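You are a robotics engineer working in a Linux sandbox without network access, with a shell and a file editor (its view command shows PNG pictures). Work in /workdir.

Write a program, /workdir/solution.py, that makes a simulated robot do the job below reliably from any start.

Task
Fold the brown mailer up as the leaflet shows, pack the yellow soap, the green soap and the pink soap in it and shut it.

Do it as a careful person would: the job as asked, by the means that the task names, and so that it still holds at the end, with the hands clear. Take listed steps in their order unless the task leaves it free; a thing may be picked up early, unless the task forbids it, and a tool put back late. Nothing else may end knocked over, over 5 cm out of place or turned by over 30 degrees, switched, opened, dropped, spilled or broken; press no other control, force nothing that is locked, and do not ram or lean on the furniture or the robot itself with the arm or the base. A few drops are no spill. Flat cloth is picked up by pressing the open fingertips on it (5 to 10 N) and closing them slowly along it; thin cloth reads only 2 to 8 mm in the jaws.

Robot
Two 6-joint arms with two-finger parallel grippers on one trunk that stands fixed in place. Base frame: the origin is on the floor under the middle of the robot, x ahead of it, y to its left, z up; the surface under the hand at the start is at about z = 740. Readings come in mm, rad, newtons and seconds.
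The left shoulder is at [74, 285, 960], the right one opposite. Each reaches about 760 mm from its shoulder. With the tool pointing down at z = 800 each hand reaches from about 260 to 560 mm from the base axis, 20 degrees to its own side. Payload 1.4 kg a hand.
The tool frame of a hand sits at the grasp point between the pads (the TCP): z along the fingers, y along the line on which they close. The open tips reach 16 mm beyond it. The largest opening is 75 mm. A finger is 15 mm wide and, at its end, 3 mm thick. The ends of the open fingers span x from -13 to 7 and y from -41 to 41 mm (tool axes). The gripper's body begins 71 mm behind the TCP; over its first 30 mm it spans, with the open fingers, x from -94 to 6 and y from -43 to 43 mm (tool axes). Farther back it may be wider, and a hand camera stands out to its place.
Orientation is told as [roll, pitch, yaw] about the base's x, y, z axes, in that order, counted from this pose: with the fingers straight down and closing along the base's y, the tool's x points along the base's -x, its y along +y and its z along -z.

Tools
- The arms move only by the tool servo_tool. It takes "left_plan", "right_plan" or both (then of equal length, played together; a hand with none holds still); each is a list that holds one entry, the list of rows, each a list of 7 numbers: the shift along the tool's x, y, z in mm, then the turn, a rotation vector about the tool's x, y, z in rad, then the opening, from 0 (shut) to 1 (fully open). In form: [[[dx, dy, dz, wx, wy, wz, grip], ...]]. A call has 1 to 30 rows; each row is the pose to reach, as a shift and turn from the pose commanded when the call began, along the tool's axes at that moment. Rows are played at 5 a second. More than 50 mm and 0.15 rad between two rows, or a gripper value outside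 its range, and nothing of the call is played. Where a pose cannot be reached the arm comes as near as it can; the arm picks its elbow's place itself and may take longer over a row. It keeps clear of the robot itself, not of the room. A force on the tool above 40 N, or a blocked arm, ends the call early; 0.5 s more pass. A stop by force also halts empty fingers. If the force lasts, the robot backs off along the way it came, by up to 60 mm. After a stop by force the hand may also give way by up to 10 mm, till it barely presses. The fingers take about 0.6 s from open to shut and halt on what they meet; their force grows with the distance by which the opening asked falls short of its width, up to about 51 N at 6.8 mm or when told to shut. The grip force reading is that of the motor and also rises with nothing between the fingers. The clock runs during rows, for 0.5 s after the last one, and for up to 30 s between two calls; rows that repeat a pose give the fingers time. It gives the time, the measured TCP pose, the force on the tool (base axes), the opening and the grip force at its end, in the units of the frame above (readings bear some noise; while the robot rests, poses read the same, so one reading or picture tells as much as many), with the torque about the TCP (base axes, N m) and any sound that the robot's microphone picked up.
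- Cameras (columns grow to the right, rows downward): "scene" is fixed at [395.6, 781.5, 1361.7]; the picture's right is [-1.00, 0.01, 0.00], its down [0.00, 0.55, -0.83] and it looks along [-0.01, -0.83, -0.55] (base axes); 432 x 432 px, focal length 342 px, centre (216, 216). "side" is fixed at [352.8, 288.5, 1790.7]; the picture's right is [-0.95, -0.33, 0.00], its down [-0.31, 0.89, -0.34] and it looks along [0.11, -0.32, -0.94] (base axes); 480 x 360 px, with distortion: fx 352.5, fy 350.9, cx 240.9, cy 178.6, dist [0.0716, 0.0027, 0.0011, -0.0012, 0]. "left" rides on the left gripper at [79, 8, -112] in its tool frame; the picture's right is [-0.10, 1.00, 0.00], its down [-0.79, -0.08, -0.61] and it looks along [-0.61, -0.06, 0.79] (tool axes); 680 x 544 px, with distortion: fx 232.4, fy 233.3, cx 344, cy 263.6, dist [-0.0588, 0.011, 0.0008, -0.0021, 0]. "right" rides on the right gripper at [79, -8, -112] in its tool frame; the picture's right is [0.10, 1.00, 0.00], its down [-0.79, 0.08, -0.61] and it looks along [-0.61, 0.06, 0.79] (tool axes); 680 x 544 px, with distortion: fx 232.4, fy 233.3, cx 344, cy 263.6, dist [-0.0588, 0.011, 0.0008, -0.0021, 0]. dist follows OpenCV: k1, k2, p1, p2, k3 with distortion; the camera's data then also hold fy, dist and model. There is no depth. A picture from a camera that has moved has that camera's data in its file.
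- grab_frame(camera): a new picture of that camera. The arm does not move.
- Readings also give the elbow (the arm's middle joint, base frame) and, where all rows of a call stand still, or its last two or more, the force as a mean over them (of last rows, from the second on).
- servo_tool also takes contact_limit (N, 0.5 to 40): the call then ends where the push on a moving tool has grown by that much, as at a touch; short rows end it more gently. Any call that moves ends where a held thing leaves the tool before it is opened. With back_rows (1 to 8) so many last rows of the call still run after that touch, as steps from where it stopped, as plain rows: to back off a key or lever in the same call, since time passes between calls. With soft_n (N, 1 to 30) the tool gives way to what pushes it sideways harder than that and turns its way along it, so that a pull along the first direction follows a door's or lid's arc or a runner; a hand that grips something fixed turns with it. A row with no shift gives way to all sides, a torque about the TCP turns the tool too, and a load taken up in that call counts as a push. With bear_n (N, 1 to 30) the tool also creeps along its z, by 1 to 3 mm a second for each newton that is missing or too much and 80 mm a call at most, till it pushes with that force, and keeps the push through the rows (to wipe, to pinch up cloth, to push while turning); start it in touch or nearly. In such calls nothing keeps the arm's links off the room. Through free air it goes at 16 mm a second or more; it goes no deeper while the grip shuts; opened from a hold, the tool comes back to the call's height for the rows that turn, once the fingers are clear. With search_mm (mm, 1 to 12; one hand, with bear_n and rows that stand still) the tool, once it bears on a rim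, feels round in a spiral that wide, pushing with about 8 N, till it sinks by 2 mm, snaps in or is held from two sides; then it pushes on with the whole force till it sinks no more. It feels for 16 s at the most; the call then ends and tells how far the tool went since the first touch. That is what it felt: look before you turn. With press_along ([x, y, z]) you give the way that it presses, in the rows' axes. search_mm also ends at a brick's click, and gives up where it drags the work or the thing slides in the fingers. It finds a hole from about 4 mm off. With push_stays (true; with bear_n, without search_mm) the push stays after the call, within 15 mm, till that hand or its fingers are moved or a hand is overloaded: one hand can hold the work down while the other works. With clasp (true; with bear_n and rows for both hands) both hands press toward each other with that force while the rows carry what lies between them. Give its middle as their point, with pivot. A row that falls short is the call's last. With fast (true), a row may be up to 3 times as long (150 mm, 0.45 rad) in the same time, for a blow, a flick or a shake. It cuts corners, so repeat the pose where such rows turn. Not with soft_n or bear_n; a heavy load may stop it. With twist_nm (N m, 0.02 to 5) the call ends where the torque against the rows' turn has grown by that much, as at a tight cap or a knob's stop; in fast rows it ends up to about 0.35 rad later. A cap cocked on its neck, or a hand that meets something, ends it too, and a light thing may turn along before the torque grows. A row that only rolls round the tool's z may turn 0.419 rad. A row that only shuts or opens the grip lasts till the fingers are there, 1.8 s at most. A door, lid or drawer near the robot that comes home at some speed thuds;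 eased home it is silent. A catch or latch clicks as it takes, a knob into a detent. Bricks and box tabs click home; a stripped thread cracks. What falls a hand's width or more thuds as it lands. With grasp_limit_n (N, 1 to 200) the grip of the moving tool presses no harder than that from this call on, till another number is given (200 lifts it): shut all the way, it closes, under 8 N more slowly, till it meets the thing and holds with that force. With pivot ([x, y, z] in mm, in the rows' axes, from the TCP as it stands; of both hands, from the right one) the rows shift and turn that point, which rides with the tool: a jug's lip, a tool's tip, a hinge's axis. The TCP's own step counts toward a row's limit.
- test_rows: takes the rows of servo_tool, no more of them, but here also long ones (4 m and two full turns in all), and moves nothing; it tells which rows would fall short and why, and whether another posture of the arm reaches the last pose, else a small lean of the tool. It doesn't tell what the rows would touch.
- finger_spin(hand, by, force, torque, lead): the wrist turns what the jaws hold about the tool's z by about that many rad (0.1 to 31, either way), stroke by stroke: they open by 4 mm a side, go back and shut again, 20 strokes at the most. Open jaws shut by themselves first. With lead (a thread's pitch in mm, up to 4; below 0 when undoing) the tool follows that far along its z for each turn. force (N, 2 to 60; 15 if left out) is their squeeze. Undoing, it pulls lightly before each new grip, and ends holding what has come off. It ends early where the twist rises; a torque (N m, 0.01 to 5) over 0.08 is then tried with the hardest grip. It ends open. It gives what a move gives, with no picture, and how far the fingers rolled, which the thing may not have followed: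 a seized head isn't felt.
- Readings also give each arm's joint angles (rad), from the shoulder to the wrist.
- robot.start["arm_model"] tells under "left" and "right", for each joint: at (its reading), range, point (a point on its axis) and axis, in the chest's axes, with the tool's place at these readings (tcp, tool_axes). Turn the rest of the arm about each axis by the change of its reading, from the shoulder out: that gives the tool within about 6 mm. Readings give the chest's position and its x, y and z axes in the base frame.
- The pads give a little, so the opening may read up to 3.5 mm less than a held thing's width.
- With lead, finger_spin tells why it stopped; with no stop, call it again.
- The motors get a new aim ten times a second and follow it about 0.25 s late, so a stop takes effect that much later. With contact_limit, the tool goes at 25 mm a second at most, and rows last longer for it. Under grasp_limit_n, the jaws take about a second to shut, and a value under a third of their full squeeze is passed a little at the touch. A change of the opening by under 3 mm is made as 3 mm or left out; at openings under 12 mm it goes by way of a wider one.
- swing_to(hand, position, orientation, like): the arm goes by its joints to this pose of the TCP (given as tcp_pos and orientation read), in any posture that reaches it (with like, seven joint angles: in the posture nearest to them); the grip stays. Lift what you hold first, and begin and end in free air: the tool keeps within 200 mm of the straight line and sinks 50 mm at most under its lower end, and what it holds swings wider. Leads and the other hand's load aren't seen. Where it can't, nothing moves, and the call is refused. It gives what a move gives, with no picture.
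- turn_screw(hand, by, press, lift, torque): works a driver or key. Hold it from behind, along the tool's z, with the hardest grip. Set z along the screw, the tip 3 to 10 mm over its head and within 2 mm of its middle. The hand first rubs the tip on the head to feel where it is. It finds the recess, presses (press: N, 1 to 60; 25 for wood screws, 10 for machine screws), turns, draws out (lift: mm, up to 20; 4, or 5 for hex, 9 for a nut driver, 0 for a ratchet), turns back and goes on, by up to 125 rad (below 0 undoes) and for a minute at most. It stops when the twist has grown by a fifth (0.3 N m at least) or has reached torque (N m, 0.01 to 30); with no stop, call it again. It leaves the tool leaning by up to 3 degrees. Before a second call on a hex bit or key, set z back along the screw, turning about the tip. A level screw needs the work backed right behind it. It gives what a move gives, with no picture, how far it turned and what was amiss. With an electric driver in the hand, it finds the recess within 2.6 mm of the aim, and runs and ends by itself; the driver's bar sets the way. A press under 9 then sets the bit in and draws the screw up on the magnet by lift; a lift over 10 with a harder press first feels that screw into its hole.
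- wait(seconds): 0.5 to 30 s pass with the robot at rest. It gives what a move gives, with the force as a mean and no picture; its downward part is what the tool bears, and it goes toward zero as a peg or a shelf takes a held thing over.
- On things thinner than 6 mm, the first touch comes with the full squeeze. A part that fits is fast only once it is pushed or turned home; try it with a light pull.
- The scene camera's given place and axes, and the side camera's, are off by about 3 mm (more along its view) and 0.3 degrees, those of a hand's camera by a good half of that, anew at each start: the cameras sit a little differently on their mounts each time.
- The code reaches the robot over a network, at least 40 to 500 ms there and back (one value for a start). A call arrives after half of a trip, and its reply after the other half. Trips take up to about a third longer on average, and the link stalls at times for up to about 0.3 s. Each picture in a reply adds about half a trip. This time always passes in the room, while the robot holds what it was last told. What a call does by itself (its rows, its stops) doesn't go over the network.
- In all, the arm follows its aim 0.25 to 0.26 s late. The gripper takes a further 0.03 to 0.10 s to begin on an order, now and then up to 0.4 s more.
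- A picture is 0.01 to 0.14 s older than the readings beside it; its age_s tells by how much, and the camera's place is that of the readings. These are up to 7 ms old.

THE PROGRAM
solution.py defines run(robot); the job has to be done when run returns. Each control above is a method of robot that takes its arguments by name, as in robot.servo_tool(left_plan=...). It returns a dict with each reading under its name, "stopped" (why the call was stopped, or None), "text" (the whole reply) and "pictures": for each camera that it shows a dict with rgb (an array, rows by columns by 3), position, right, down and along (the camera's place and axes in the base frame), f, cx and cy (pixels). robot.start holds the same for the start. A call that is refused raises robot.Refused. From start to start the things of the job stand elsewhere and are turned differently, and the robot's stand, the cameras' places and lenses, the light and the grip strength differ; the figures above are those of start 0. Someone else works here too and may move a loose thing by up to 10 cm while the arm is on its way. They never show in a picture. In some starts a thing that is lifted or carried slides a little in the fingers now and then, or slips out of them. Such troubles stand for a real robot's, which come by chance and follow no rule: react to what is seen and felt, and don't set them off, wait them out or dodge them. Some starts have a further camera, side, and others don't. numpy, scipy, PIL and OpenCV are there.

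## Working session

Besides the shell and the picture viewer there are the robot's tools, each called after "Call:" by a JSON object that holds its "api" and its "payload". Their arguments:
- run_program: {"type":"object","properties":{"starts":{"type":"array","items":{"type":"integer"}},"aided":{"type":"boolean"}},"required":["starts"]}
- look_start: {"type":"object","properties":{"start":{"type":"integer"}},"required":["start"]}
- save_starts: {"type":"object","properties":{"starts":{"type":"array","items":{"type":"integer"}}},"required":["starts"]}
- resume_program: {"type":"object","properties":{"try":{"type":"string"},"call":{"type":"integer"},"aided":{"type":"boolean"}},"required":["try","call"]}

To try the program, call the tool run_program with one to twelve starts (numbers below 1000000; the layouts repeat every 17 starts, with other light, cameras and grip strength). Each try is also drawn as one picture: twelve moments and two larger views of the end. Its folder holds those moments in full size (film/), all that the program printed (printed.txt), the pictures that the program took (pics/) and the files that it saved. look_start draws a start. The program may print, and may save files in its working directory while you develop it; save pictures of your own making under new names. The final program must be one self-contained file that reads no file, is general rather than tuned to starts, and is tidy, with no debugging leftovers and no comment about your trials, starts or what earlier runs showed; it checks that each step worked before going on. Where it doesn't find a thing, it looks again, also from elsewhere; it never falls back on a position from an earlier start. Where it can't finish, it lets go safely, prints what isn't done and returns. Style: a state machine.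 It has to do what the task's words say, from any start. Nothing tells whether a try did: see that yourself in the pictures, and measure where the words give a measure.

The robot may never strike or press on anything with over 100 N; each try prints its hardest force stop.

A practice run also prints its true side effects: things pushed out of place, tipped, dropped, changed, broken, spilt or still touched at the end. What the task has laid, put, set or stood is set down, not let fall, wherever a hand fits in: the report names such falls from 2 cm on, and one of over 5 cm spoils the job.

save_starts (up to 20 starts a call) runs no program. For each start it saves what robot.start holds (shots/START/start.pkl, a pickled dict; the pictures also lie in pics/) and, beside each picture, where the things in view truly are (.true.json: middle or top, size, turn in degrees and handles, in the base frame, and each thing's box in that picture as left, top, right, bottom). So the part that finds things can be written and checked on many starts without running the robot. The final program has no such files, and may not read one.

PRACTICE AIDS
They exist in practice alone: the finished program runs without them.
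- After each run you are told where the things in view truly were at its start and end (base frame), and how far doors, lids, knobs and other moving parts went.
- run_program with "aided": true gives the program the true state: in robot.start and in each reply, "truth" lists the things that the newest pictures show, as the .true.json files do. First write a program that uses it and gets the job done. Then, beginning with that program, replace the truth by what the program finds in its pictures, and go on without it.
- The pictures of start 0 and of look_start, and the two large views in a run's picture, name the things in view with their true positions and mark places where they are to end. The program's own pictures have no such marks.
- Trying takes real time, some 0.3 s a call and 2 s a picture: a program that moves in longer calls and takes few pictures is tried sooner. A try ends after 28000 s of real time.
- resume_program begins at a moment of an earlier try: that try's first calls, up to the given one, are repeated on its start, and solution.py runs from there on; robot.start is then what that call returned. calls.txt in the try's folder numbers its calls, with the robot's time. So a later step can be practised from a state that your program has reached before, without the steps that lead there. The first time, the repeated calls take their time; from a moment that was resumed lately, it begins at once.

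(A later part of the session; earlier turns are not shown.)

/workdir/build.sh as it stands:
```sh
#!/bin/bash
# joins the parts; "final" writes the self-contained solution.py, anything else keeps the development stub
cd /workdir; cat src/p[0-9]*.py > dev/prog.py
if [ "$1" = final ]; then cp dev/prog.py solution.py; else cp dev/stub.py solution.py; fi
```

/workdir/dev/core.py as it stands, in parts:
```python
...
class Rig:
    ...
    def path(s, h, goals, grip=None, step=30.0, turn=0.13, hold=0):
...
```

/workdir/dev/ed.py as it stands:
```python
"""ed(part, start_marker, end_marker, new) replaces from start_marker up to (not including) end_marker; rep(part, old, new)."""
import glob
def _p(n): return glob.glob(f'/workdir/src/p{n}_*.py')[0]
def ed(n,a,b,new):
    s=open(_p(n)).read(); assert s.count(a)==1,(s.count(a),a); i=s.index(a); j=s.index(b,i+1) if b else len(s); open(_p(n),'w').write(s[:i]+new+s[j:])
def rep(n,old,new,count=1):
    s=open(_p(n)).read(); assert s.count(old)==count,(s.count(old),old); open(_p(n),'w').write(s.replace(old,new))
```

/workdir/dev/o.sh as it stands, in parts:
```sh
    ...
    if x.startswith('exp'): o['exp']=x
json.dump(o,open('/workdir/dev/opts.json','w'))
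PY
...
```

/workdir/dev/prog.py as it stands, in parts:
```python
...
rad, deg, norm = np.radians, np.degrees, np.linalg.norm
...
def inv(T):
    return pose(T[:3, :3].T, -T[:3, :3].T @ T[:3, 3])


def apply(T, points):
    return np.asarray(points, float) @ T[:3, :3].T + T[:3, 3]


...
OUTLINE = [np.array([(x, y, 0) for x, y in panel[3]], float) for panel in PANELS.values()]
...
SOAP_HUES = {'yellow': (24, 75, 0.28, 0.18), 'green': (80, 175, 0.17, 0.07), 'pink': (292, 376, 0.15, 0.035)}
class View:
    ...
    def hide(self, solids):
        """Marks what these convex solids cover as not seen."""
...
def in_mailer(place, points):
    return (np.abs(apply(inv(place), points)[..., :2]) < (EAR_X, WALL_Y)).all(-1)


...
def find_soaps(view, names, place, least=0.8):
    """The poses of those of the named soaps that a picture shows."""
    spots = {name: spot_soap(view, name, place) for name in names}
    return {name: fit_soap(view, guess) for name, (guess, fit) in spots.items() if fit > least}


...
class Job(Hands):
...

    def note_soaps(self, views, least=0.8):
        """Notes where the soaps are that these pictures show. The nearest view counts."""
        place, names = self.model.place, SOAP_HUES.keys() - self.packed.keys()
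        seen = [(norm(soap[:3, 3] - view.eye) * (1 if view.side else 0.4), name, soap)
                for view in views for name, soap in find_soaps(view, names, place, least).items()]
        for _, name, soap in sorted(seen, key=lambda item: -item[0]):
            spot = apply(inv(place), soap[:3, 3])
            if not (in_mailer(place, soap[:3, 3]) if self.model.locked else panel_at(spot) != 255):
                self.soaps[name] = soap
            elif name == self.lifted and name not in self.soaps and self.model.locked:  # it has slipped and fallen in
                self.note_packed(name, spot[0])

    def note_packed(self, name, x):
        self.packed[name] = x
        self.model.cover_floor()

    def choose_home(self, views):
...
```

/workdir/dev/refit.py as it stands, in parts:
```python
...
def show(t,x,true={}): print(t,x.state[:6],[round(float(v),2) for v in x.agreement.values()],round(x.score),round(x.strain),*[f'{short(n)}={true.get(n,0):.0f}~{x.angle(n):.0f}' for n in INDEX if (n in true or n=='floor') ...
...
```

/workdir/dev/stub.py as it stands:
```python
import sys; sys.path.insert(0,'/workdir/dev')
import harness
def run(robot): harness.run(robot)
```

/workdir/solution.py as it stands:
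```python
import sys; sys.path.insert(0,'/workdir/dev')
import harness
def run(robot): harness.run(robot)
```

View /workdir/tmp/m.png

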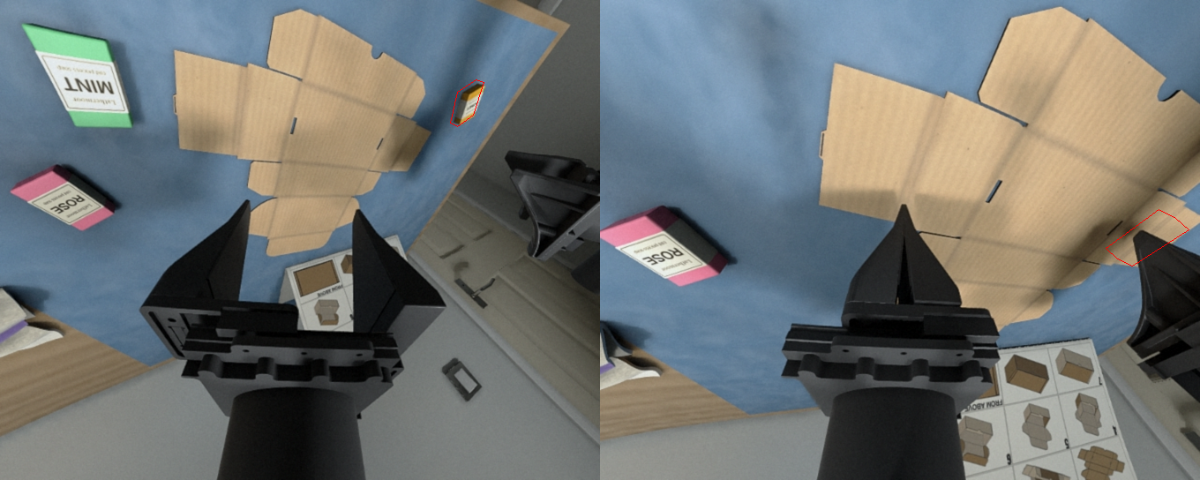

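```bash
cd /workdir && cat > /tmp/e5.py <<'E'
import sys; sys.path.insert(0,'/workdir/dev')
from ed import *
ed(6,"    def note_soaps(self, views, least=0.8):","    def note_packed","""    def note_soaps(self, views, least=0.8):
        \"\"\"Notes where the soaps are that these pictures show. The nearest view counts.\"\"\"
        place, seen = self.model.place, []
        for view in views:
            lost = {self.lifted} & SOAP_HUES.keys() - self.soaps.keys() - self.packed.keys()
            for name, soap in find_soaps(view, lost, place, least).items():
                if self.model.locked and in_mailer(place, soap[:3, 3]):  # it has slipped and fallen in
                    self.note_packed(name, apply(inv(place), soap[:3, 3])[0])
            view.hide(map(apply, self.model.frames, OUTLINE))
            seen += [(norm(soap[:3, 3] - view.eye) * (1 if view.side else 0.4), name, soap)
                     for name, soap in find_soaps(view, SOAP_HUES.keys() - self.packed.keys(), place, least).items()]
        for _, name, soap in sorted(seen, key=lambda item: -item[0]):
            if name not in self.packed:
                self.soaps[name] = soap

""")
E
python3 /tmp/e5.py; ./build.sh; cat dev/o.sh; dev/o.sh - 0 34 nohalt; cat dev/opts.json
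```

```text
#!/bin/bash
# usage: o.sh RUN_START CALL STEPS [TRACE...]  (RUN_START '-' for a whole try)
python3 - "$@" <<'PY'
import sys,json
r,c,n,*t=sys.argv[1:]
o=dict(steps=int(n),trace=[x for x in t if x.isupper() and x[0]!='-'],stop=[x[1:] for x in t if x[0]=='-'],halt=0 if 'nohalt' in t else 1)
if r!='-': o['resume']=f'/workdir/runs/{r}/s{int(c):03d}.pkl'
for x in t:
    if x.startswith('exp'): o['exp']=x
json.dump(o,open('/workdir/dev/opts.json','w'))
PY
/workdir/build.sh
{"steps": 34, "trace": [], "stop": [], "halt": 0}
```

Call:
{"api": "run_program", "payload": {"starts": [1020,1021,1022,1023,1024,1025,1026,1027,1028,1029], "aided": true}}

```text
start 1020: the program ran to its end; ended at 674 s after 395 calls; force stops 0; side effects: none; picture: runs/120_start1020/film.png
truly, at the start (base frame, mm): brown mailer middle [371.0, -9.0, 741.0], turned -105.0 degrees; yellow soap middle [337.0, 270.0, 748.0], turned -115.0 degrees; brown mailer inside top [375.0, -10.0, 743.0], turned -105.0 degrees; green soap middle [333.0, -352.0, 748.0], turned -125.0 degrees; pink soap middle [510.0, -338.0, 748.0], turned -106.0 degrees; brown mailer front wall middle [291.0, 12.0, 741.0], turned to 0.0 degrees (shut 90.0, open 0.0); brown mailer right inner wall middle [320.0, -201.0, 741.0], turned to -0.0 degrees (shut 90.0, open 0.0); brown mailer left front ear middle [322.0, 126.0, 741.0], turned to -0.0 degrees (shut 90.0, open 0.0); brown mailer right wall top middle [329.0, -168.0, 741.0], turned to -0.0 degrees (shut 90.0, open 0.0); brown mailer right outer wall middle [338.0, -134.0, 741.0], turned to -0.0 degrees (shut 90.0, open 0.0); brown mailer right front ear middle [262.0, -102.0, 741.0], turned to -0.0 degrees (shut 90.0, open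 0.0); brown mailer right back ear middle [420.0, -143.0, 741.0], turned to 0.0 degrees (shut 90.0, open 0.0); brown mailer left outer wall middle [404.0, 117.0, 741.0], turned to -0.0 degrees (shut 90.0, open 0.0); brown mailer left wall top middle [413.0, 151.0, 741.0], turned to -0.0 degrees (shut 90.0, open 0.0); brown mailer right lid wing middle [502.0, -157.0, 741.0], turned to 0.0 degrees (shut 90.0, open 0.0); brown mailer back wall middle [452.0, -30.0, 741.0], turned to -0.0 degrees (shut 90.0, open 0.0)
truly, at the end (base frame, mm): brown mailer middle [391.0, -31.0, 741.0], turned -86.0 degrees; brown mailer inside top [395.0, -30.0, 743.0], turned -86.0 degrees; green soap middle [412.0, -84.0, 751.0], turned -85.0 degrees; pink soap middle [408.0, -29.0, 751.0], turned -86.0 degrees; brown mailer left wall top middle [383.0, 64.0, 805.0], turned to 79.1 degrees (shut 90.0, open 0.0); brown mailer right wall top middle [398.0, -126.0, 805.0], turned to 80.6 degrees (shut 90.0, open 0.0); brown mailer left lid wing middle [385.0, 57.0, 779.0], turned to 89.1 degrees (shut 90.0, open 0.0); brown mailer left outer wall middle [383.0, 68.0, 773.0], turned to 89.7 degrees (shut 90.0, open 0.0); brown mailer left inner wall middle [384.0, 61.0, 775.0], turned to 100.1 degrees (shut 90.0, open 0.0); brown mailer left front ear middle [354.0, 62.0, 772.0], turned to 89.5 degrees (shut 90.0, open 0.0); brown mailer right front ear middle [369.0, -128.0, 772.0], turned to 89.5 degrees (shut 90.0, open 0.0); brown mailer right lid wing middle [399.0, -118.0, 779.0], turned to 89.1 degrees (shut 90.0, open 0.0); brown mailer right outer wall middle [398.0, -129.0, 773.0], turned to 89.6 degrees (shut 90.0, open 0.0); brown mailer right inner wall middle [398.0, -122.0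, 775.0], turned to 98.7 degrees (shut 90.0, open 0.0); brown mailer left back ear middle [411.0, 66.0, 771.0], turned to 89.5 degrees (shut 90.0, open 0.0); brown mailer right back ear middle [426.0, -123.0, 771.0], turned to 89.5 degrees (shut 90.0, open 0.0)
truly, parts that move: brown mailer front wall turns from 90 (shut) to 0 (open) degrees: 0 at the start, 0 to 150.3 on the way, 89.2 at the end; brown mailer right inner wall turns from 90 (shut) to 0 (open) degrees: -0 at the start, -0 to 109.5 on the way, 98.7 at the end; brown mailer left front ear turns from 90 (shut) to 0 (open) degrees: -0 at the start, -41.5 to 157.5 on the way, 89.5 at the end; brown mailer right wall top turns from 90 (shut) to 0 (open) degrees: -0 at the start, -0 to 82.3 on the way, 80.6 at the end; brown mailer right outer wall turns from 90 (shut) to 0 (open) degrees: -0 at the start, -0 to 90.4 on the way, 89.6 at the end; brown mailer right front ear turns from 90 (shut) to 0 (open) degrees: -0 at the start, -41.5 to 161.5 on the way, 89.5 at the end; brown mailer right back ear turns from 90 (shut) to 0 (open) degrees: 0 at the start, 0 to 156.8 on the way, 89.5 at the end; brown mailer left outer wall turns from 90 (shut) to 0 (open) degrees: -0 at the start, -0 to 90.5 on the way, 89.7 at the end
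The mailer is folded, packed and shut.

start 1021: the program ran to its end; ended at 732 s after 470 calls; force stops 0; side effects: none; picture: runs/120_start1021/film.png
truly, at the start (base frame, mm): brown mailer middle [419.0, 148.0, 741.0], turned -117.0 degrees; yellow soap middle [396.0, 376.0, 748.0], turned -61.0 degrees; brown mailer inside top [422.0, 146.0, 743.0], turned -117.0 degrees; green soap middle [367.0, -260.0, 748.0], turned -99.0 degrees; pink soap middle [479.0, -274.0, 748.0], turned -76.0 degrees; brown mailer right inner wall middle [330.0, -30.0, 741.0], turned to -0.0 degrees (shut 90.0, open 0.0); brown mailer right wall top middle [345.0, 0.0, 741.0], turned to -0.0 degrees (shut 90.0, open 0.0); brown mailer right outer wall middle [361.0, 31.0, 741.0], turned to -0.0 degrees (shut 90.0, open 0.0); brown mailer right front ear middle [293.0, 79.0, 741.0], turned to -0.0 degrees (shut 90.0, open 0.0); brown mailer right back ear middle [439.0, 6.0, 741.0], turned to 0.0 degrees (shut 90.0, open 0.0); brown mailer front wall middle [345.0, 185.0, 741.0], turned to 0.0 degrees (shut 90.0, open 0.0); brown mailer left front ear middle [398.0, 289.0, 741.0], turned to -0.0 degrees (shut 90.0, open 0.0); brown mailer left outer wall middle [477.0, 264.0, 741.0], turned to -0.0 degrees (shut 90.0, open 0.0); brown mailer right lid wing middle [516.0, -24.0, 741.0], turned to 0.0 degrees (shut 90.0, open 0.0); brown mailer left wall top middle [492.0, 295.0, 741.0], turned to -0.0 degrees (shut 90.0, open 0.0); brown mailer back wall middle [493.0, 110.0, 741.0], turned to -0.0 degrees (shut 90.0, open 0.0)
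truly, at the end (base frame, mm): brown mailer middle [372.0, 10.0, 741.0], turned -88.0 degrees; yellow soap middle [388.0, 66.0, 751.0], turned -88.0 degrees; brown mailer inside top [376.0, 10.0, 743.0], turned -88.0 degrees; green soap middle [392.0, -44.0, 751.0], turned -88.0 degrees; brown mailer left wall top middle [369.0, 105.0, 805.0], turned to 79.8 degrees (shut 90.0, open 0.0); brown mailer right wall top middle [376.0, -85.0, 805.0], turned to 79.9 degrees (shut 90.0, open 0.0); brown mailer left lid wing middle [371.0, 98.0, 779.0], turned to 89.1 degrees (shut 90.0, open 0.0); brown mailer left outer wall middle [369.0, 109.0, 773.0], turned to 89.6 degrees (shut 90.0, open 0.0); brown mailer left inner wall middle [369.0, 102.0, 775.0], turned to 99.5 degrees (shut 90.0, open 0.0); brown mailer left front ear middle [340.0, 104.0, 772.0], turned to 89.5 degrees (shut 90.0, open 0.0); brown mailer right lid wing middle [377.0, -77.0, 779.0], turned to 89.1 degrees (shut 90.0, open 0.0); brown mailer right front ear middle [346.0, -86.0, 772.0], turned to 89.5 degrees (shut 90.0, open 0.0); brown mailer right outer wall middle [376.0, -88.0, 773.0], turned to 89.6 degrees (shut 90.0, open 0.0); brown mailer right inner wall middle [376.0, -81.0, 775.0], turned to 99.3 degrees (shut 90.0, open 0.0); brown mailer left back ear middle [397.0, 106.0, 771.0], turned to 89.5 degrees (shut 90.0, open 0.0); brown mailer right back ear middle [404.0, -84.0, 771.0], turned to 89.5 degrees (shut 90.0, open 0.0)
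truly, parts that move: brown mailer right inner wall turns from 90 (shut) to 0 (open) degrees: -0 at the start, -0 to 110.1 on the way, 99.3 at the end; brown mailer right wall top turns from 90 (shut) to 0 (open) degrees: -0 at the start, -0 to 82 on the way, 79.9 at the end; brown mailer right outer wall turns from 90 (shut) to 0 (open) degrees: -0 at the start, -0 to 90.5 on the way, 89.6 at the end; brown mailer right front ear turns from 90 (shut) to 0 (open) degrees: -0 at the start, -33.4 to 156.4 on the way, 89.5 at the end; brown mailer right back ear turns from 90 (shut) to 0 (open) degrees: 0 at the start, 0 to 157.4 on the way, 89.5 at the end; brown mailer front wall turns from 90 (shut) to 0 (open) degrees: 0 at the start, 0 to 148.3 on the way, 89.2 at the end; brown mailer left front ear turns from 90 (shut) to 0 (open) degrees: -0 at the start, -33.4 to 159.4 on the way, 89.5 at the end; brown mailer left outer wall turns from 90 (shut) to 0 (open) degrees: -0 at the start, -0 to 90.5 on the way, 89.6 at the end
Trouble in SIDE_WALL: the tabs did not click
The mailer is folded, packed and shut.

start 1022: the program ran to its end; ended at 675 s after 430 calls; force stops 0; side effects: none; picture: runs/120_start1022/film.png
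truly, at the start (base frame, mm): brown mailer middle [351.0, 33.0, 741.0], turned -31.0 degrees; yellow soap middle [360.0, 331.0, 748.0], turned -57.0 degrees; brown mailer inside top [353.0, 37.0, 743.0], turned -31.0 degrees; green soap middle [288.0, -320.0, 748.0], turned -102.0 degrees; pink soap middle [408.0, -302.0, 748.0], turned -82.0 degrees; brown mailer left back ear middle [292.0, 163.0, 741.0], turned to 0.0 degrees (shut 90.0, open 0.0); brown mailer back wall middle [394.0, 105.0, 741.0], turned to -0.0 degrees (shut 90.0, open 0.0); brown mailer left outer wall middle [240.0, 100.0, 741.0], turned to -0.0 degrees (shut 90.0, open 0.0); brown mailer right front ear middle [411.0, -97.0, 741.0], turned to -0.0 degrees (shut 90.0, open 0.0); brown mailer left wall top middle [210.0, 117.0, 741.0], turned to -0.0 degrees (shut 90.0, open 0.0); brown mailer left front ear middle [209.0, 23.0, 741.0], turned to -0.0 degrees (shut 90.0, open 0.0); brown mailer front wall middle [309.0, -38.0, 741.0], turned to 0.0 degrees (shut 90.0, open 0.0); brown mailer left lid wing middle [341.0, 231.0, 741.0], turned to 0.0 degrees (shut 90.0, open 0.0); brown mailer lid middle [435.0, 175.0, 741.0], turned to -0.0 degrees (shut 90.0, open 0.0); brown mailer left inner wall middle [180.0, 135.0, 741.0], turned to -0.0 degrees (shut 90.0, open 0.0); brown mailer right outer wall middle [463.0, -33.0, 741.0], turned to -0.0 degrees (shut 90.0, open 0.0)
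truly, at the end (base frame, mm): brown mailer middle [384.0, 7.0, 741.0], turned -88.0 degrees; yellow soap middle [399.0, 62.0, 751.0], turned -88.0 degrees; green soap middle [403.0, -50.0, 751.0], turned -87.0 degrees; pink soap middle [401.0, 4.0, 751.0], turned -88.0 degrees; brown mailer left wall top middle [380.0, 102.0, 805.0], turned to 80.1 degrees (shut 90.0, open 0.0); brown mailer right wall top middle [388.0, -88.0, 805.0], turned to 80.7 degrees (shut 90.0, open 0.0); brown mailer left lid wing middle [382.0, 94.0, 779.0], turned to 89.1 degrees (shut 90.0, open 0.0); brown mailer left outer wall middle [380.0, 105.0, 773.0], turned to 89.6 degrees (shut 90.0, open 0.0); brown mailer left inner wall middle [380.0, 98.0, 775.0], turned to 99.1 degrees (shut 90.0, open 0.0); brown mailer right lid wing middle [389.0, -81.0, 779.0], turned to 89.1 degrees (shut 90.0, open 0.0); brown mailer right outer wall middle [388.0, -92.0, 773.0], turned to 89.6 degrees (shut 90.0, open 0.0); brown mailer right inner wall middle [388.0, -85.0, 775.0], turned to 98.6 degrees (shut 90.0, open 0.0); brown mailer lid middle [384.0, 7.0, 802.0], turned to 91.5 degrees (shut 90.0, open 0.0); brown mailer front wall middle [332.0, 5.0, 773.0], turned to 89.2 degrees (shut 90.0, open 0.0); brown mailer tuck flap middle [335.0, 5.0, 772.0], turned to 88.1 degrees (shut 90.0, open 0.0); brown mailer back wall middle [435.0, 9.0, 773.0], turned to 91.2 degrees (shut 90.0, open 0.0)
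truly, parts that move: brown mailer left back ear turns from 90 (shut) to 0 (open) degrees: 0 at the start, 0 to 158.1 on the way, 89.5 at the end; brown mailer back wall turns from 90 (shut) to 0 (open) degrees: -0 at the start, -0 to 92.8 on the way, 91.2 at the end; brown mailer left outer wall turns from 90 (shut) to 0 (open) degrees: -0 at the start, -0 to 90.4 on the way, 89.6 at the end; brown mailer right front ear turns from 90 (shut) to 0 (open) degrees: -0 at the start, -28.9 to 157.3 on the way, 89.5 at the end; brown mailer left wall top turns from 90 (shut) to 0 (open) degrees: -0 at the start, -0 to 80.5 on the way, 80.1 at the end; brown mailer left front ear turns from 90 (shut) to 0 (open) degrees: -0 at the start, -28.9 to 159.7 on the way, 89.5 at the end; brown mailer front wall turns from 90 (shut) to 0 (open) degrees: 0 at the start, 0 to 147.3 on the way, 89.2 at the end; brown mailer left lid wing turns from 90 (shut) to 0 (open) degrees: 0 at the start, 0 to 118.8 on the way, 89.1 at the end
The mailer is folded, packed and shut.

start 1023: the program ran to its end; ended at 705 s after 447 calls; force stops 0; side effects: none; picture: runs/120_start1023/film.png
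truly, at the start (base frame, mm): brown mailer middle [288.0, -18.0, 741.0], turned -116.0 degrees; yellow soap middle [309.0, 285.0, 748.0], turned -110.0 degrees; brown mailer inside top [292.0, -20.0, 743.0], turned -116.0 degrees; green soap middle [285.0, -373.0, 748.0], turned -63.0 degrees; pink soap middle [374.0, -386.0, 748.0], turned -96.0 degrees; brown mailer front wall middle [214.0, 18.0, 741.0], turned to 0.0 degrees (shut 90.0, open 0.0); brown mailer left front ear middle [265.0, 123.0, 741.0], turned to -0.0 degrees (shut 90.0, open 0.0); brown mailer left outer wall middle [344.0, 99.0, 741.0], turned to -0.0 degrees (shut 90.0, open 0.0); brown mailer back wall middle [363.0, -54.0, 741.0], turned to -0.0 degrees (shut 90.0, open 0.0); brown mailer left wall top middle [359.0, 131.0, 741.0], turned to -0.0 degrees (shut 90.0, open 0.0); brown mailer left back ear middle [413.0, 53.0, 741.0], turned to 0.0 degrees (shut 90.0, open 0.0); brown mailer right front ear middle [164.0, -89.0, 741.0], turned to -0.0 degrees (shut 90.0, open 0.0); brown mailer right back ear middle [311.0, -159.0, 741.0], turned to 0.0 degrees (shut 90.0, open 0.0); brown mailer right outer wall middle [232.0, -135.0, 741.0], turned to -0.0 degrees (shut 90.0, open 0.0); brown mailer right inner wall middle [202.0, -197.0, 741.0], turned to -0.0 degrees (shut 90.0, open 0.0); brown mailer right lid wing middle [389.0, -188.0, 741.0], turned to 0.0 degrees (shut 90.0, open 0.0)
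truly, at the end (base frame, mm): brown mailer middle [381.0, -30.0, 741.0], turned -85.0 degrees; yellow soap middle [394.0, 27.0, 751.0], turned -85.0 degrees; green soap middle [402.0, -84.0, 751.0], turned -85.0 degrees; pink soap middle [399.0, -30.0, 751.0], turned -86.0 degrees; brown mailer left wall top middle [373.0, 65.0, 805.0], turned to 79.7 degrees (shut 90.0, open 0.0); brown mailer right wall top middle [389.0, -124.0, 805.0], turned to 79.5 degrees (shut 90.0, open 0.0); brown mailer left outer wall middle [373.0, 69.0, 773.0], turned to 89.6 degrees (shut 90.0, open 0.0); brown mailer left lid wing middle [376.0, 58.0, 779.0], turned to 89.1 degrees (shut 90.0, open 0.0); brown mailer left inner wall middle [374.0, 62.0, 775.0], turned to 99.5 degrees (shut 90.0, open 0.0); brown mailer right lid wing middle [389.0, -116.0, 779.0], turned to 89.1 degrees (shut 90.0, open 0.0); brown mailer right outer wall middle [389.0, -128.0, 773.0], turned to 89.7 degrees (shut 90.0, open 0.0); brown mailer right inner wall middle [388.0, -121.0, 775.0], turned to 99.8 degrees (shut 90.0, open 0.0); brown mailer lid middle [381.0, -29.0, 802.0], turned to 91.5 degrees (shut 90.0, open 0.0); brown mailer front wall middle [329.0, -34.0, 773.0], turned to 89.2 degrees (shut 90.0, open 0.0); brown mailer tuck flap middle [332.0, -33.0, 772.0], turned to 88.1 degrees (shut 90.0, open 0.0); brown mailer back wall middle [432.0, -25.0, 773.0], turned to 91.2 degrees (shut 90.0, open 0.0)
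truly, parts that move: brown mailer front wall turns from 90 (shut) to 0 (open) degrees: 0 at the start, 0 to 149.5 on the way, 89.2 at the end; brown mailer left front ear turns from 90 (shut) to 0 (open) degrees: -0 at the start, -38.4 to 160.9 on the way, 89.5 at the end; brown mailer left outer wall turns from 90 (shut) to 0 (open) degrees: -0 at the start, -0 to 90.5 on the way, 89.6 at the end; brown mailer back wall turns from 90 (shut) to 0 (open) degrees: -0 at the start, -0 to 92.7 on the way, 91.2 at the end; brown mailer left wall top turns from 90 (shut) to 0 (open) degrees: -0 at the start, -0 to 81.4 on the way, 79.7 at the end; brown mailer left back ear turns from 90 (shut) to 0 (open) degrees: 0 at the start, 0 to 159 on the way, 89.5 at the end; brown mailer right front ear turns from 90 (shut) to 0 (open) degrees: -0 at the start, -38.4 to 157.7 on the way, 89.5 at the end; brown mailer right back ear turns from 90 (shut) to 0 (open) degrees: 0 at the start, 0 to 158.2 on the way, 89.5 at the end
Trouble in MOVE_SOAP: the yellow soap has moved
The mailer is folded, packed and shut.

start 1024: the program ran to its end; ended at 843 s after 456 calls; force stops 0; side effects: none; picture: runs/120_start1024/film.png
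truly, at the start (base frame, mm): brown mailer middle [277.0, -58.0, 741.0], turned -83.0 degrees; yellow soap middle [287.0, 268.0, 748.0], turned -57.0 degrees; brown mailer inside top [281.0, -58.0, 743.0], turned -83.0 degrees; green soap middle [298.0, -377.0, 748.0], turned -102.0 degrees; pink soap middle [384.0, -331.0, 748.0], turned -85.0 degrees; brown mailer left outer wall middle [262.0, 71.0, 741.0], turned to -0.0 degrees (shut 90.0, open 0.0); brown mailer right inner wall middle [301.0, -256.0, 741.0], turned to -0.0 degrees (shut 90.0, open 0.0); brown mailer left back ear middle [344.0, 68.0, 741.0], turned to 0.0 degrees (shut 90.0, open 0.0); brown mailer back wall middle [360.0, -49.0, 741.0], turned to -0.0 degrees (shut 90.0, open 0.0); brown mailer left front ear middle [182.0, 49.0, 741.0], turned to -0.0 degrees (shut 90.0, open 0.0); brown mailer left wall top middle [258.0, 105.0, 741.0], turned to -0.0 degrees (shut 90.0, open 0.0); brown mailer right wall top middle [297.0, -222.0, 741.0], turned to -0.0 degrees (shut 90.0, open 0.0); brown mailer front wall middle [195.0, -68.0, 741.0], turned to 0.0 degrees (shut 90.0, open 0.0); brown mailer right outer wall middle [293.0, -187.0, 741.0], turned to -0.0 degrees (shut 90.0, open 0.0); brown mailer left inner wall middle [254.0, 139.0, 741.0], turned to -0.0 degrees (shut 90.0, open 0.0); brown mailer right back ear middle [372.0, -165.0, 741.0], turned to 0.0 degrees (shut 90.0, open 0.0)
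truly, at the end (base frame, mm): brown mailer middle [380.0, -29.0, 741.0], turned -85.0 degrees; yellow soap middle [393.0, 27.0, 751.0], turned -85.0 degrees; brown mailer inside top [384.0, -29.0, 743.0], turned -85.0 degrees; green soap middle [402.0, -84.0, 751.0], turned -84.0 degrees; pink soap middle [398.0, -28.0, 751.0], turned -85.0 degrees; brown mailer left wall top middle [372.0, 66.0, 805.0], turned to 80.8 degrees (shut 90.0, open 0.0); brown mailer right wall top middle [388.0, -124.0, 805.0], turned to 81.9 degrees (shut 90.0, open 0.0); brown mailer left lid wing middle [374.0, 58.0, 779.0], turned to 89.1 degrees (shut 90.0, open 0.0); brown mailer left outer wall middle [372.0, 69.0, 773.0], turned to 89.6 degrees (shut 90.0, open 0.0); brown mailer left inner wall middle [372.0, 62.0, 775.0], turned to 98.5 degrees (shut 90.0, open 0.0); brown mailer right lid wing middle [389.0, -116.0, 779.0], turned to 89.1 degrees (shut 90.0, open 0.0); brown mailer right outer wall middle [389.0, -127.0, 773.0], turned to 89.6 degrees (shut 90.0, open 0.0); brown mailer right inner wall middle [388.0, -120.0, 775.0], turned to 97.4 degrees (shut 90.0, open 0.0); brown mailer lid middle [381.0, -29.0, 802.0], turned to 91.5 degrees (shut 90.0, open 0.0); brown mailer front wall middle [329.0, -34.0, 773.0], turned to 89.2 degrees (shut 90.0, open 0.0); brown mailer tuck flap middle [332.0, -33.0, 772.0], turned to 88.1 degrees (shut 90.0, open 0.0)
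truly, parts that move: brown mailer left outer wall turns from 90 (shut) to 0 (open) degrees: -0 at the start, -0 to 90.4 on the way, 89.6 at the end; brown mailer right inner wall turns from 90 (shut) to 0 (open) degrees: -0 at the start, -0 to 110.7 on the way, 97.4 at the end; brown mailer left back ear turns from 90 (shut) to 0 (open) degrees: 0 at the start, 0 to 158.2 on the way, 89.5 at the end; brown mailer back wall turns from 90 (shut) to 0 (open) degrees: -0 at the start, -0 to 92.8 on the way, 91.2 at the end; brown mailer left front ear turns from 90 (shut) to 0 (open) degrees: -0 at the start, -39.8 to 155.8 on the way, 89.5 at the end; brown mailer left wall top turns from 90 (shut) to 0 (open) degrees: -0 at the start, -0 to 81.1 on the way, 80.8 at the end; brown mailer right wall top turns from 90 (shut) to 0 (open) degrees: -0 at the start, -0 to 81.9 on the way, 81.9 at the end; brown mailer front wall turns from 90 (shut) to 0 (open) degrees: 0 at the start, 0 to 149.9 on the way, 89.2 at the end
The mailer is folded, packed and shut.

start 1025: the program ran to its end; ended at 733 s after 452 calls; force stops 0; side effects: none; picture: runs/120_start1025/film.png
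truly, at the start (base frame, mm): brown mailer middle [263.0, -22.0, 741.0], turned -121.0 degrees; yellow soap middle [278.0, 307.0, 748.0], turned -88.0 degrees; brown mailer inside top [267.0, -24.0, 743.0], turned -121.0 degrees; green soap middle [280.0, -385.0, 748.0], turned -86.0 degrees; pink soap middle [427.0, -366.0, 748.0], turned -97.0 degrees; brown mailer right lid wing middle [348.0, -200.0, 741.0], turned to 0.0 degrees (shut 90.0, open 0.0); brown mailer right back ear middle [273.0, -164.0, 741.0], turned to 0.0 degrees (shut 90.0, open 0.0); brown mailer left outer wall middle [330.0, 90.0, 741.0], turned to -0.0 degrees (shut 90.0, open 0.0); brown mailer left front ear middle [254.0, 121.0, 741.0], turned to -0.0 degrees (shut 90.0, open 0.0); brown mailer front wall middle [192.0, 21.0, 741.0], turned to 0.0 degrees (shut 90.0, open 0.0); brown mailer left wall top middle [348.0, 120.0, 741.0], turned to -0.0 degrees (shut 90.0, open 0.0); brown mailer left back ear middle [394.0, 38.0, 741.0], turned to 0.0 degrees (shut 90.0, open 0.0); brown mailer right wall top middle [179.0, -163.0, 741.0], turned to -0.0 degrees (shut 90.0, open 0.0); brown mailer back wall middle [335.0, -64.0, 741.0], turned to -0.0 degrees (shut 90.0, open 0.0); brown mailer right outer wall middle [197.0, -133.0, 741.0], turned to -0.0 degrees (shut 90.0, open 0.0); brown mailer lid middle [405.0, -106.0, 741.0], turned to -0.0 degrees (shut 90.0, open 0.0)
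truly, at the end (base frame, mm): brown mailer middle [376.0, -14.0, 741.0], turned -91.0 degrees; yellow soap middle [395.0, 42.0, 751.0], turned -91.0 degrees; brown mailer inside top [380.0, -14.0, 743.0], turned -91.0 degrees; green soap middle [393.0, -70.0, 751.0], turned -91.0 degrees; pink soap middle [394.0, -14.0, 751.0], turned -91.0 degrees; brown mailer left wall top middle [377.0, 82.0, 805.0], turned to 82.8 degrees (shut 90.0, open 0.0); brown mailer right wall top middle [375.0, -109.0, 805.0], turned to 80.9 degrees (shut 90.0, open 0.0); brown mailer left lid wing middle [379.0, 74.0, 779.0], turned to 89.1 degrees (shut 90.0, open 0.0); brown mailer left outer wall middle [377.0, 85.0, 773.0], turned to 89.6 degrees (shut 90.0, open 0.0); brown mailer left inner wall middle [377.0, 78.0, 775.0], turned to 96.5 degrees (shut 90.0, open 0.0); brown mailer right lid wing middle [377.0, -101.0, 779.0], turned to 89.1 degrees (shut 90.0, open 0.0); brown mailer right outer wall middle [375.0, -112.0, 773.0], turned to 89.6 degrees (shut 90.0, open 0.0); brown mailer right inner wall middle [375.0, -105.0, 775.0], turned to 98.4 degrees (shut 90.0, open 0.0); brown mailer lid middle [377.0, -14.0, 802.0], turned to 91.5 degrees (shut 90.0, open 0.0); brown mailer front wall middle [324.0, -13.0, 773.0], turned to 89.2 degrees (shut 90.0, open 0.0); brown mailer tuck flap middle [327.0, -13.0, 772.0], turned to 88.1 degrees (shut 90.0, open 0.0)
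truly, parts that move: brown mailer right lid wing turns from 90 (shut) to 0 (open) degrees: 0 at the start, -0.2 to 119.9 on the way, 89.1 at the end; brown mailer right back ear turns from 90 (shut) to 0 (open) degrees: 0 at the start, 0 to 158.2 on the way, 89.5 at the end; brown mailer left outer wall turns from 90 (shut) to 0 (open) degrees: -0 at the start, -0 to 90.6 on the way, 89.6 at the end; brown mailer left front ear turns from 90 (shut) to 0 (open) degrees: -0 at the start, -27.9 to 158.9 on the way, 89.5 at the end; brown mailer front wall turns from 90 (shut) to 0 (open) degrees: 0 at the start, 0 to 146.5 on the way, 89.2 at the end; brown mailer left wall top turns from 90 (shut) to 0 (open) degrees: -0 at the start, -0.1 to 82.8 on the way, 82.8 at the end; brown mailer left back ear turns from 90 (shut) to 0 (open) degrees: 0 at the start, 0 to 158.7 on the way, 89.5 at the end; brown mailer right wall top turns from 90 (shut) to 0 (open) degrees: -0 at the start, -0 to 81.2 on the way, 80.9 at the end
The mailer is folded, packed and shut.

start 1026: the program ran to its end; ended at 798 s after 511 calls; force stops 0; side effects: none; picture: runs/120_start1026/film.png
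truly, at the start (base frame, mm): brown mailer middle [323.0, 9.0, 741.0], turned -113.0 degrees; yellow soap middle [280.0, 376.0, 748.0], turned -111.0 degrees; brown mailer inside top [326.0, 8.0, 743.0], turned -113.0 degrees; green soap middle [330.0, -333.0, 748.0], turned -97.0 degrees; pink soap middle [418.0, -302.0, 748.0], turned -96.0 degrees; brown mailer front wall middle [246.0, 41.0, 741.0], turned to 0.0 degrees (shut 90.0, open 0.0); brown mailer left front ear middle [293.0, 149.0, 741.0], turned to -0.0 degrees (shut 90.0, open 0.0); brown mailer left outer wall middle [373.0, 129.0, 741.0], turned to -0.0 degrees (shut 90.0, open 0.0); brown mailer right wall top middle [260.0, -143.0, 741.0], turned to -0.0 degrees (shut 90.0, open 0.0); brown mailer right back ear middle [353.0, -131.0, 741.0], turned to 0.0 degrees (shut 90.0, open 0.0); brown mailer right outer wall middle [273.0, -111.0, 741.0], turned to -0.0 degrees (shut 90.0, open 0.0); brown mailer right inner wall middle [247.0, -174.0, 741.0], turned to -0.0 degrees (shut 90.0, open 0.0); brown mailer left wall top middle [386.0, 162.0, 741.0], turned to -0.0 degrees (shut 90.0, open 0.0); brown mailer right front ear middle [202.0, -68.0, 741.0], turned to -0.0 degrees (shut 90.0, open 0.0); brown mailer right lid wing middle [432.0, -155.0, 741.0], turned to 0.0 degrees (shut 90.0, open 0.0); brown mailer back wall middle [400.0, -23.0, 741.0], turned to -0.0 degrees (shut 90.0, open 0.0)
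truly, at the end (base frame, mm): brown mailer middle [375.0, 8.0, 741.0], turned -89.0 degrees; brown mailer inside top [379.0, 8.0, 743.0], turned -89.0 degrees; green soap middle [392.0, -48.0, 751.0], turned -90.0 degrees; pink soap middle [392.0, 7.0, 751.0], turned -89.0 degrees; brown mailer left wall top middle [373.0, 103.0, 805.0], turned to 81.0 degrees (shut 90.0, open 0.0); brown mailer right wall top middle [376.0, -88.0, 805.0], turned to 80.1 degrees (shut 90.0, open 0.0); brown mailer left lid wing middle [375.0, 95.0, 779.0], turned to 89.1 degrees (shut 90.0, open 0.0); brown mailer left outer wall middle [373.0, 106.0, 773.0], turned to 89.6 degrees (shut 90.0, open 0.0); brown mailer left inner wall middle [373.0, 99.0, 775.0], turned to 98.2 degrees (shut 90.0, open 0.0); brown mailer right lid wing middle [377.0, -80.0, 779.0], turned to 89.1 degrees (shut 90.0, open 0.0); brown mailer right outer wall middle [376.0, -91.0, 773.0], turned to 89.6 degrees (shut 90.0, open 0.0); brown mailer right inner wall middle [376.0, -84.0, 775.0], turned to 99.1 degrees (shut 90.0, open 0.0); brown mailer lid middle [375.0, 8.0, 802.0], turned to 91.5 degrees (shut 90.0, open 0.0); brown mailer front wall middle [323.0, 7.0, 773.0], turned to 89.2 degrees (shut 90.0, open 0.0); brown mailer tuck flap middle [326.0, 7.0, 772.0], turned to 88.1 degrees (shut 90.0, open 0.0); brown mailer back wall middle [425.0, 8.0, 773.0], turned to 91.2 degrees (shut 90.0, open 0.0)
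truly, parts that move: brown mailer front wall turns from 90 (shut) to 0 (open) degrees: 0 at the start, 0 to 150.7 on the way, 89.2 at the end; brown mailer left front ear turns from 90 (shut) to 0 (open) degrees: -0 at the start, -42.9 to 159.8 on the way, 89.5 at the end; brown mailer left outer wall turns from 90 (shut) to 0 (open) degrees: -0 at the start, -0 to 90.4 on the way, 89.6 at the end; brown mailer right wall top turns from 90 (shut) to 0 (open) degrees: -0 at the start, -0 to 84 on the way, 80.1 at the end; brown mailer right back ear turns from 90 (shut) to 0 (open) degrees: 0 at the start, 0 to 157 on the way, 89.5 at the end; brown mailer right outer wall turns from 90 (shut) to 0 (open) degrees: -0 at the start, -0 to 90.5 on the way, 89.6 at the end; brown mailer right inner wall turns from 90 (shut) to 0 (open) degrees: -0 at the start, -0 to 110.2 on the way, 99.1 at the end; brown mailer left wall top turns from 90 (shut) to 0 (open) degrees: -0 at the start, -0 to 91.7 on the way, 81 at the end
Trouble in SIDE_WALL: the tabs did not click
The mailer is folded, packed and shut.

start 1027: the program ran to its end; ended at 732 s after 429 calls; force stops 0; side effects: none; picture: runs/120_start1027/film.png
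truly, at the start (base frame, mm): brown mailer middle [463.0, 63.0, 741.0], turned -137.0 degrees; yellow soap middle [442.0, 397.0, 748.0], turned -126.0 degrees; brown mailer inside top [466.0, 60.0, 743.0], turned -137.0 degrees; green soap middle [432.0, -247.0, 748.0], turned -78.0 degrees; pink soap middle [572.0, -284.0, 748.0], turned -69.0 degrees; brown mailer front wall middle [407.0, 123.0, 741.0], turned to 0.0 degrees (shut 90.0, open 0.0); brown mailer right front ear middle [322.0, 42.0, 741.0], turned to -0.0 degrees (shut 90.0, open 0.0); brown mailer left front ear middle [493.0, 203.0, 741.0], turned to -0.0 degrees (shut 90.0, open 0.0); brown mailer right outer wall middle [368.0, -26.0, 741.0], turned to -0.0 degrees (shut 90.0, open 0.0); brown mailer right wall top middle [343.0, -50.0, 741.0], turned to -0.0 degrees (shut 90.0, open 0.0); brown mailer right inner wall middle [318.0, -73.0, 741.0], turned to -0.0 degrees (shut 90.0, open 0.0); brown mailer left outer wall middle [558.0, 152.0, 741.0], turned to -0.0 degrees (shut 90.0, open 0.0); face cloth middle [661.0, -507.0, 760.0], its own corners [[681.0, -433.0, 745.0], [605.0, -496.0, 743.0], [639.0, -650.0, 743.0], [758.0, -446.0, 745.0]], 35% lying open; brown mailer left wall top middle [583.0, 176.0, 741.0], turned to -0.0 degrees (shut 90.0, open 0.0); brown mailer left inner wall middle [608.0, 199.0, 741.0], turned to -0.0 degrees (shut 90.0, open 0.0); brown mailer back wall middle [520.0, 2.0, 741.0], turned to -0.0 degrees (shut 90.0, open 0.0)
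truly, at the end (base frame, mm): brown mailer middle [383.0, 9.0, 741.0], turned -90.0 degrees; yellow soap middle [400.0, 64.0, 751.0], turned -90.0 degrees; brown mailer inside top [387.0, 9.0, 743.0], turned -90.0 degrees; pink soap middle [400.0, 7.0, 751.0], turned -90.0 degrees; brown mailer left wall top middle [382.0, 104.0, 805.0], turned to 80.3 degrees (shut 90.0, open 0.0); brown mailer right wall top middle [383.0, -86.0, 805.0], turned to 80.4 degrees (shut 90.0, open 0.0); brown mailer left lid wing middle [384.0, 96.0, 779.0], turned to 89.1 degrees (shut 90.0, open 0.0); brown mailer left outer wall middle [382.0, 107.0, 773.0], turned to 89.6 degrees (shut 90.0, open 0.0); brown mailer left front ear middle [353.0, 104.0, 772.0], turned to 89.5 degrees (shut 90.0, open 0.0); brown mailer left inner wall middle [382.0, 100.0, 775.0], turned to 99.0 degrees (shut 90.0, open 0.0); brown mailer right outer wall middle [383.0, -90.0, 773.0], turned to 89.6 degrees (shut 90.0, open 0.0); brown mailer right lid wing middle [385.0, -78.0, 779.0], turned to 89.1 degrees (shut 90.0, open 0.0); brown mailer right front ear middle [354.0, -86.0, 772.0], turned to 89.5 degrees (shut 90.0, open 0.0); brown mailer right inner wall middle [383.0, -82.0, 775.0], turned to 98.8 degrees (shut 90.0, open 0.0); brown mailer left back ear middle [410.0, 104.0, 771.0], turned to 89.5 degrees (shut 90.0, open 0.0); brown mailer right back ear middle [412.0, -86.0, 771.0], turned to 89.5 degrees (shut 90.0, open 0.0)
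truly, parts that move: brown mailer front wall turns from 90 (shut) to 0 (open) degrees: 0 at the start, 0 to 146.8 on the way, 89.2 at the end; brown mailer right front ear turns from 90 (shut) to 0 (open) degrees: -0 at the start, -27.9 to 159.6 on the way, 89.5 at the end; brown mailer left front ear turns from 90 (shut) to 0 (open) degrees: -0 at the start, -27.9 to 159.4 on the way, 89.5 at the end; brown mailer right outer wall turns from 90 (shut) to 0 (open) degrees: -0 at the start, -0 to 90.6 on the way, 89.6 at the end; brown mailer right wall top turns from 90 (shut) to 0 (open) degrees: -0 at the start, -0 to 81.6 on the way, 80.4 at the end; brown mailer right inner wall turns from 90 (shut) to 0 (open) degrees: -0 at the start, -0 to 110.1 on the way, 98.8 at the end; brown mailer left outer wall turns from 90 (shut) to 0 (open) degrees: -0 at the start, -0 to 90.4 on the way, 89.6 at the end; brown mailer left wall top turns from 90 (shut) to 0 (open) degrees: -0 at the start, -0 to 80.8 on the way, 80.3 at the end
The mailer is folded, packed and shut.

start 1028: the program ran to its end; ended at 850 s after 528 calls; force stops 0; side effects: none; picture: runs/120_start1028/film.png
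truly, at the start (base frame, mm): brown mailer middle [333.0, 6.0, 741.0], turned -102.0 degrees; yellow soap middle [281.0, 279.0, 748.0], turned -118.0 degrees; brown mailer inside top [337.0, 5.0, 743.0], turned -102.0 degrees; green soap middle [352.0, -381.0, 748.0], turned -89.0 degrees; pink soap middle [444.0, -380.0, 748.0], turned -90.0 degrees; brown mailer right inner wall middle [292.0, -189.0, 741.0], turned to -0.0 degrees (shut 90.0, open 0.0); brown mailer right wall top middle [299.0, -155.0, 741.0], turned to -0.0 degrees (shut 90.0, open 0.0); brown mailer right back ear middle [388.0, -126.0, 741.0], turned to 0.0 degrees (shut 90.0, open 0.0); brown mailer right outer wall middle [306.0, -121.0, 741.0], turned to -0.0 degrees (shut 90.0, open 0.0); brown mailer front wall middle [253.0, 23.0, 741.0], turned to 0.0 degrees (shut 90.0, open 0.0); brown mailer right lid wing middle [471.0, -137.0, 741.0], turned to 0.0 degrees (shut 90.0, open 0.0); brown mailer left front ear middle [278.0, 138.0, 741.0], turned to -0.0 degrees (shut 90.0, open 0.0); brown mailer right front ear middle [229.0, -92.0, 741.0], turned to -0.0 degrees (shut 90.0, open 0.0); brown mailer left outer wall middle [361.0, 133.0, 741.0], turned to -0.0 degrees (shut 90.0, open 0.0); brown mailer left wall top middle [368.0, 167.0, 741.0], turned to -0.0 degrees (shut 90.0, open 0.0); brown mailer back wall middle [415.0, -12.0, 741.0], turned to -0.0 degrees (shut 90.0, open 0.0)
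truly, at the end (base frame, mm): brown mailer middle [382.0, -28.0, 741.0], turned -89.0 degrees; green soap middle [401.0, -84.0, 751.0], turned -89.0 degrees; pink soap middle [400.0, -30.0, 751.0], turned -89.0 degrees; brown mailer left wall top middle [381.0, 67.0, 805.0], turned to 80.1 degrees (shut 90.0, open 0.0); brown mailer right wall top middle [384.0, -123.0, 805.0], turned to 80.3 degrees (shut 90.0, open 0.0); brown mailer left outer wall middle [381.0, 70.0, 773.0], turned to 89.6 degrees (shut 90.0, open 0.0); brown mailer left lid wing middle [382.0, 59.0, 779.0], turned to 89.1 degrees (shut 90.0, open 0.0); brown mailer left inner wall middle [381.0, 63.0, 775.0], turned to 99.2 degrees (shut 90.0, open 0.0); brown mailer right lid wing middle [385.0, -116.0, 779.0], turned to 89.1 degrees (shut 90.0, open 0.0); brown mailer right outer wall middle [384.0, -127.0, 773.0], turned to 89.6 degrees (shut 90.0, open 0.0); brown mailer right inner wall middle [384.0, -120.0, 775.0], turned to 99.0 degrees (shut 90.0, open 0.0); brown mailer lid middle [383.0, -28.0, 802.0], turned to 91.5 degrees (shut 90.0, open 0.0); brown mailer front wall middle [330.0, -29.0, 773.0], turned to 89.2 degrees (shut 90.0, open 0.0); brown mailer tuck flap middle [333.0, -29.0, 772.0], turned to 88.1 degrees (shut 90.0, open 0.0); brown mailer back wall middle [433.0, -27.0, 773.0], turned to 91.2 degrees (shut 90.0, open 0.0)
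truly, parts that move: brown mailer right inner wall turns from 90 (shut) to 0 (open) degrees: -0 at the start, -0 to 109.4 on the way, 99 at the end; brown mailer right wall top turns from 90 (shut) to 0 (open) degrees: -0 at the start, -0 to 80.4 on the way, 80.3 at the end; brown mailer right back ear turns from 90 (shut) to 0 (open) degrees: 0 at the start, 0 to 157.7 on the way, 89.5 at the end; brown mailer right outer wall turns from 90 (shut) to 0 (open) degrees: -0 at the start, -0 to 90.4 on the way, 89.6 at the end; brown mailer front wall turns from 90 (shut) to 0 (open) degrees: 0 at the start, 0 to 149 on the way, 89.2 at the end; brown mailer right lid wing turns from 90 (shut) to 0 (open) degrees: 0 at the start, 0 to 119.7 on the way, 89.1 at the end; brown mailer left front ear turns from 90 (shut) to 0 (open) degrees: -0 at the start, -36.2 to 162 on the way, 89.5 at the end; brown mailer right front ear turns from 90 (shut) to 0 (open) degrees: -0 at the start, -36.2 to 158.1 on the way, 89.5 at the end
Trouble in PACK: the yellow soap lies elsewhere now
Trouble in PACK: stopped in row 3 (left hand): the held thing left the tool; the commanded pose is now the measured one
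Trouble in PACK: stopped in row 6 (right hand): the held thing left the tool; the commanded pose is now the measured one
Trouble in PACK: stopped in row 3 (right hand): the held thing left the tool; the commanded pose is now the measured one
The mailer is folded, packed and shut.

start 1029: the program ran to its end; ended at 706 s after 347 calls; force stops 2, the hardest at 52 N; side effects: none; picture: runs/120_start1029/film.png
truly, at the start (base frame, mm): brown mailer middle [350.0, 106.0, 741.0], turned -87.0 degrees; yellow soap middle [371.0, 388.0, 748.0], turned -77.0 degrees; brown mailer inside top [354.0, 106.0, 743.0], turned -87.0 degrees; green soap middle [365.0, -268.0, 748.0], turned -56.0 degrees; pink soap middle [486.0, -237.0, 748.0], turned -101.0 degrees; brown mailer right inner wall middle [361.0, -92.0, 741.0], turned to -0.0 degrees (shut 90.0, open 0.0); brown mailer right wall top middle [359.0, -59.0, 741.0], turned to -0.0 degrees (shut 90.0, open 0.0); brown mailer right outer wall middle [357.0, -24.0, 741.0], turned to -0.0 degrees (shut 90.0, open 0.0); brown mailer right front ear middle [275.0, -16.0, 741.0], turned to -0.0 degrees (shut 90.0, open 0.0); brown mailer front wall middle [268.0, 101.0, 741.0], turned to 0.0 degrees (shut 90.0, open 0.0); brown mailer left front ear middle [262.0, 219.0, 741.0], turned to -0.0 degrees (shut 90.0, open 0.0); brown mailer left outer wall middle [343.0, 236.0, 741.0], turned to -0.0 degrees (shut 90.0, open 0.0); brown mailer back wall middle [433.0, 111.0, 741.0], turned to -0.0 degrees (shut 90.0, open 0.0); brown mailer left wall top middle [341.0, 271.0, 741.0], turned to -0.0 degrees (shut 90.0, open 0.0); brown mailer right back ear middle [438.0, -7.0, 741.0], turned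 to 0.0 degrees (shut 90.0, open 0.0); brown mailer left back ear middle [425.0, 228.0, 741.0], turned to 0.0 degrees (shut 90.0, open 0.0)
truly, at the end (base frame, mm): brown mailer middle [383.0, 27.0, 741.0], turned -90.0 degrees; yellow soap middle [371.0, 388.0, 748.0], turned -77.0 degrees; brown mailer inside top [387.0, 27.0, 743.0], turned -90.0 degrees; green soap middle [365.0, -268.0, 748.0], turned -56.0 degrees; pink soap middle [490.0, -270.0, 748.0], turned -90.0 degrees; brown mailer left lid wing middle [437.0, 137.0, 854.0], turned to -0.0 degrees (shut 90.0, open 0.0); brown mailer right lid wing middle [438.0, -83.0, 854.0], turned to -1.3 degrees (shut 90.0, open 0.0); brown mailer left inner wall middle [382.0, 150.0, 812.0], turned to 33.8 degrees (shut 90.0, open 0.0); brown mailer right wall top middle [383.0, -68.0, 805.0], turned to 80.1 degrees (shut 90.0, open 0.0); brown mailer left wall top middle [382.0, 172.0, 787.0], turned to 58.2 degrees (shut 90.0, open 0.0); brown mailer right outer wall middle [383.0, -72.0, 773.0], turned to 89.6 degrees (shut 90.0, open 0.0); brown mailer right front ear middle [353.0, -68.0, 772.0], turned to 89.4 degrees (shut 90.0, open 0.0); brown mailer left front ear middle [353.0, 122.0, 772.0], turned to 89.1 degrees (shut 90.0, open 0.0); brown mailer right inner wall middle [383.0, -65.0, 775.0], turned to 99.1 degrees (shut 90.0, open 0.0); brown mailer left outer wall middle [382.0, 149.0, 762.0], turned to 41.4 degrees (shut 90.0, open 0.0); brown mailer left back ear middle [412.0, 124.0, 772.0], turned to 84.2 degrees (shut 90.0, open 0.0)
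truly, parts that move: brown mailer right inner wall turns from 90 (shut) to 0 (open) degrees: -0 at the start, -0 to 110.3 on the way, 99.1 at the end; brown mailer right wall top turns from 90 (shut) to 0 (open) degrees: -0 at the start, -0 to 81.4 on the way, 80.1 at the end; brown mailer right outer wall turns from 90 (shut) to 0 (open) degrees: -0 at the start, -0 to 90.4 on the way, 89.6 at the end; brown mailer right front ear turns from 90 (shut) to 0 (open) degrees: -0 at the start, -39.2 to 156.4 on the way, 89.4 at the end; brown mailer front wall turns from 90 (shut) to 0 (open) degrees: 0 at the start, 0 to 149.7 on the way, 88.8 at the end; brown mailer left front ear turns from 90 (shut) to 0 (open) degrees: -0 at the start, -39.2 to 159.7 on the way, 89.1 at the end; brown mailer left outer wall turns from 90 (shut) to 0 (open) degrees: -0 at the start, -0 to 90.5 on the way, 41.4 at the end; brown mailer back wall turns from 90 (shut) to 0 (open) degrees: -0 at the start, -0 to 92.7 on the way, 88.8 at the end
Trouble in SIDE_WALL: the tabs did not click
Trouble in SIDE_WALL: stopped in row 9 (left hand): the force on the tool changed by as much as was asked; the commanded pose now lies on the row's line, as far along as the tool got
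Trouble in SIDE_WALL: stopped in row 9 (left hand): the force on the tool changed by as much as was asked; the commanded pose now lies on the row's line, as far along as the tool got
Trouble in SIDE_WALL: the crease ('outer', -1) is not bent as it should be
Not done: folding the walls, packing the yellow soap, packing the green soap, packing the pink soap, shutting the lid.
```

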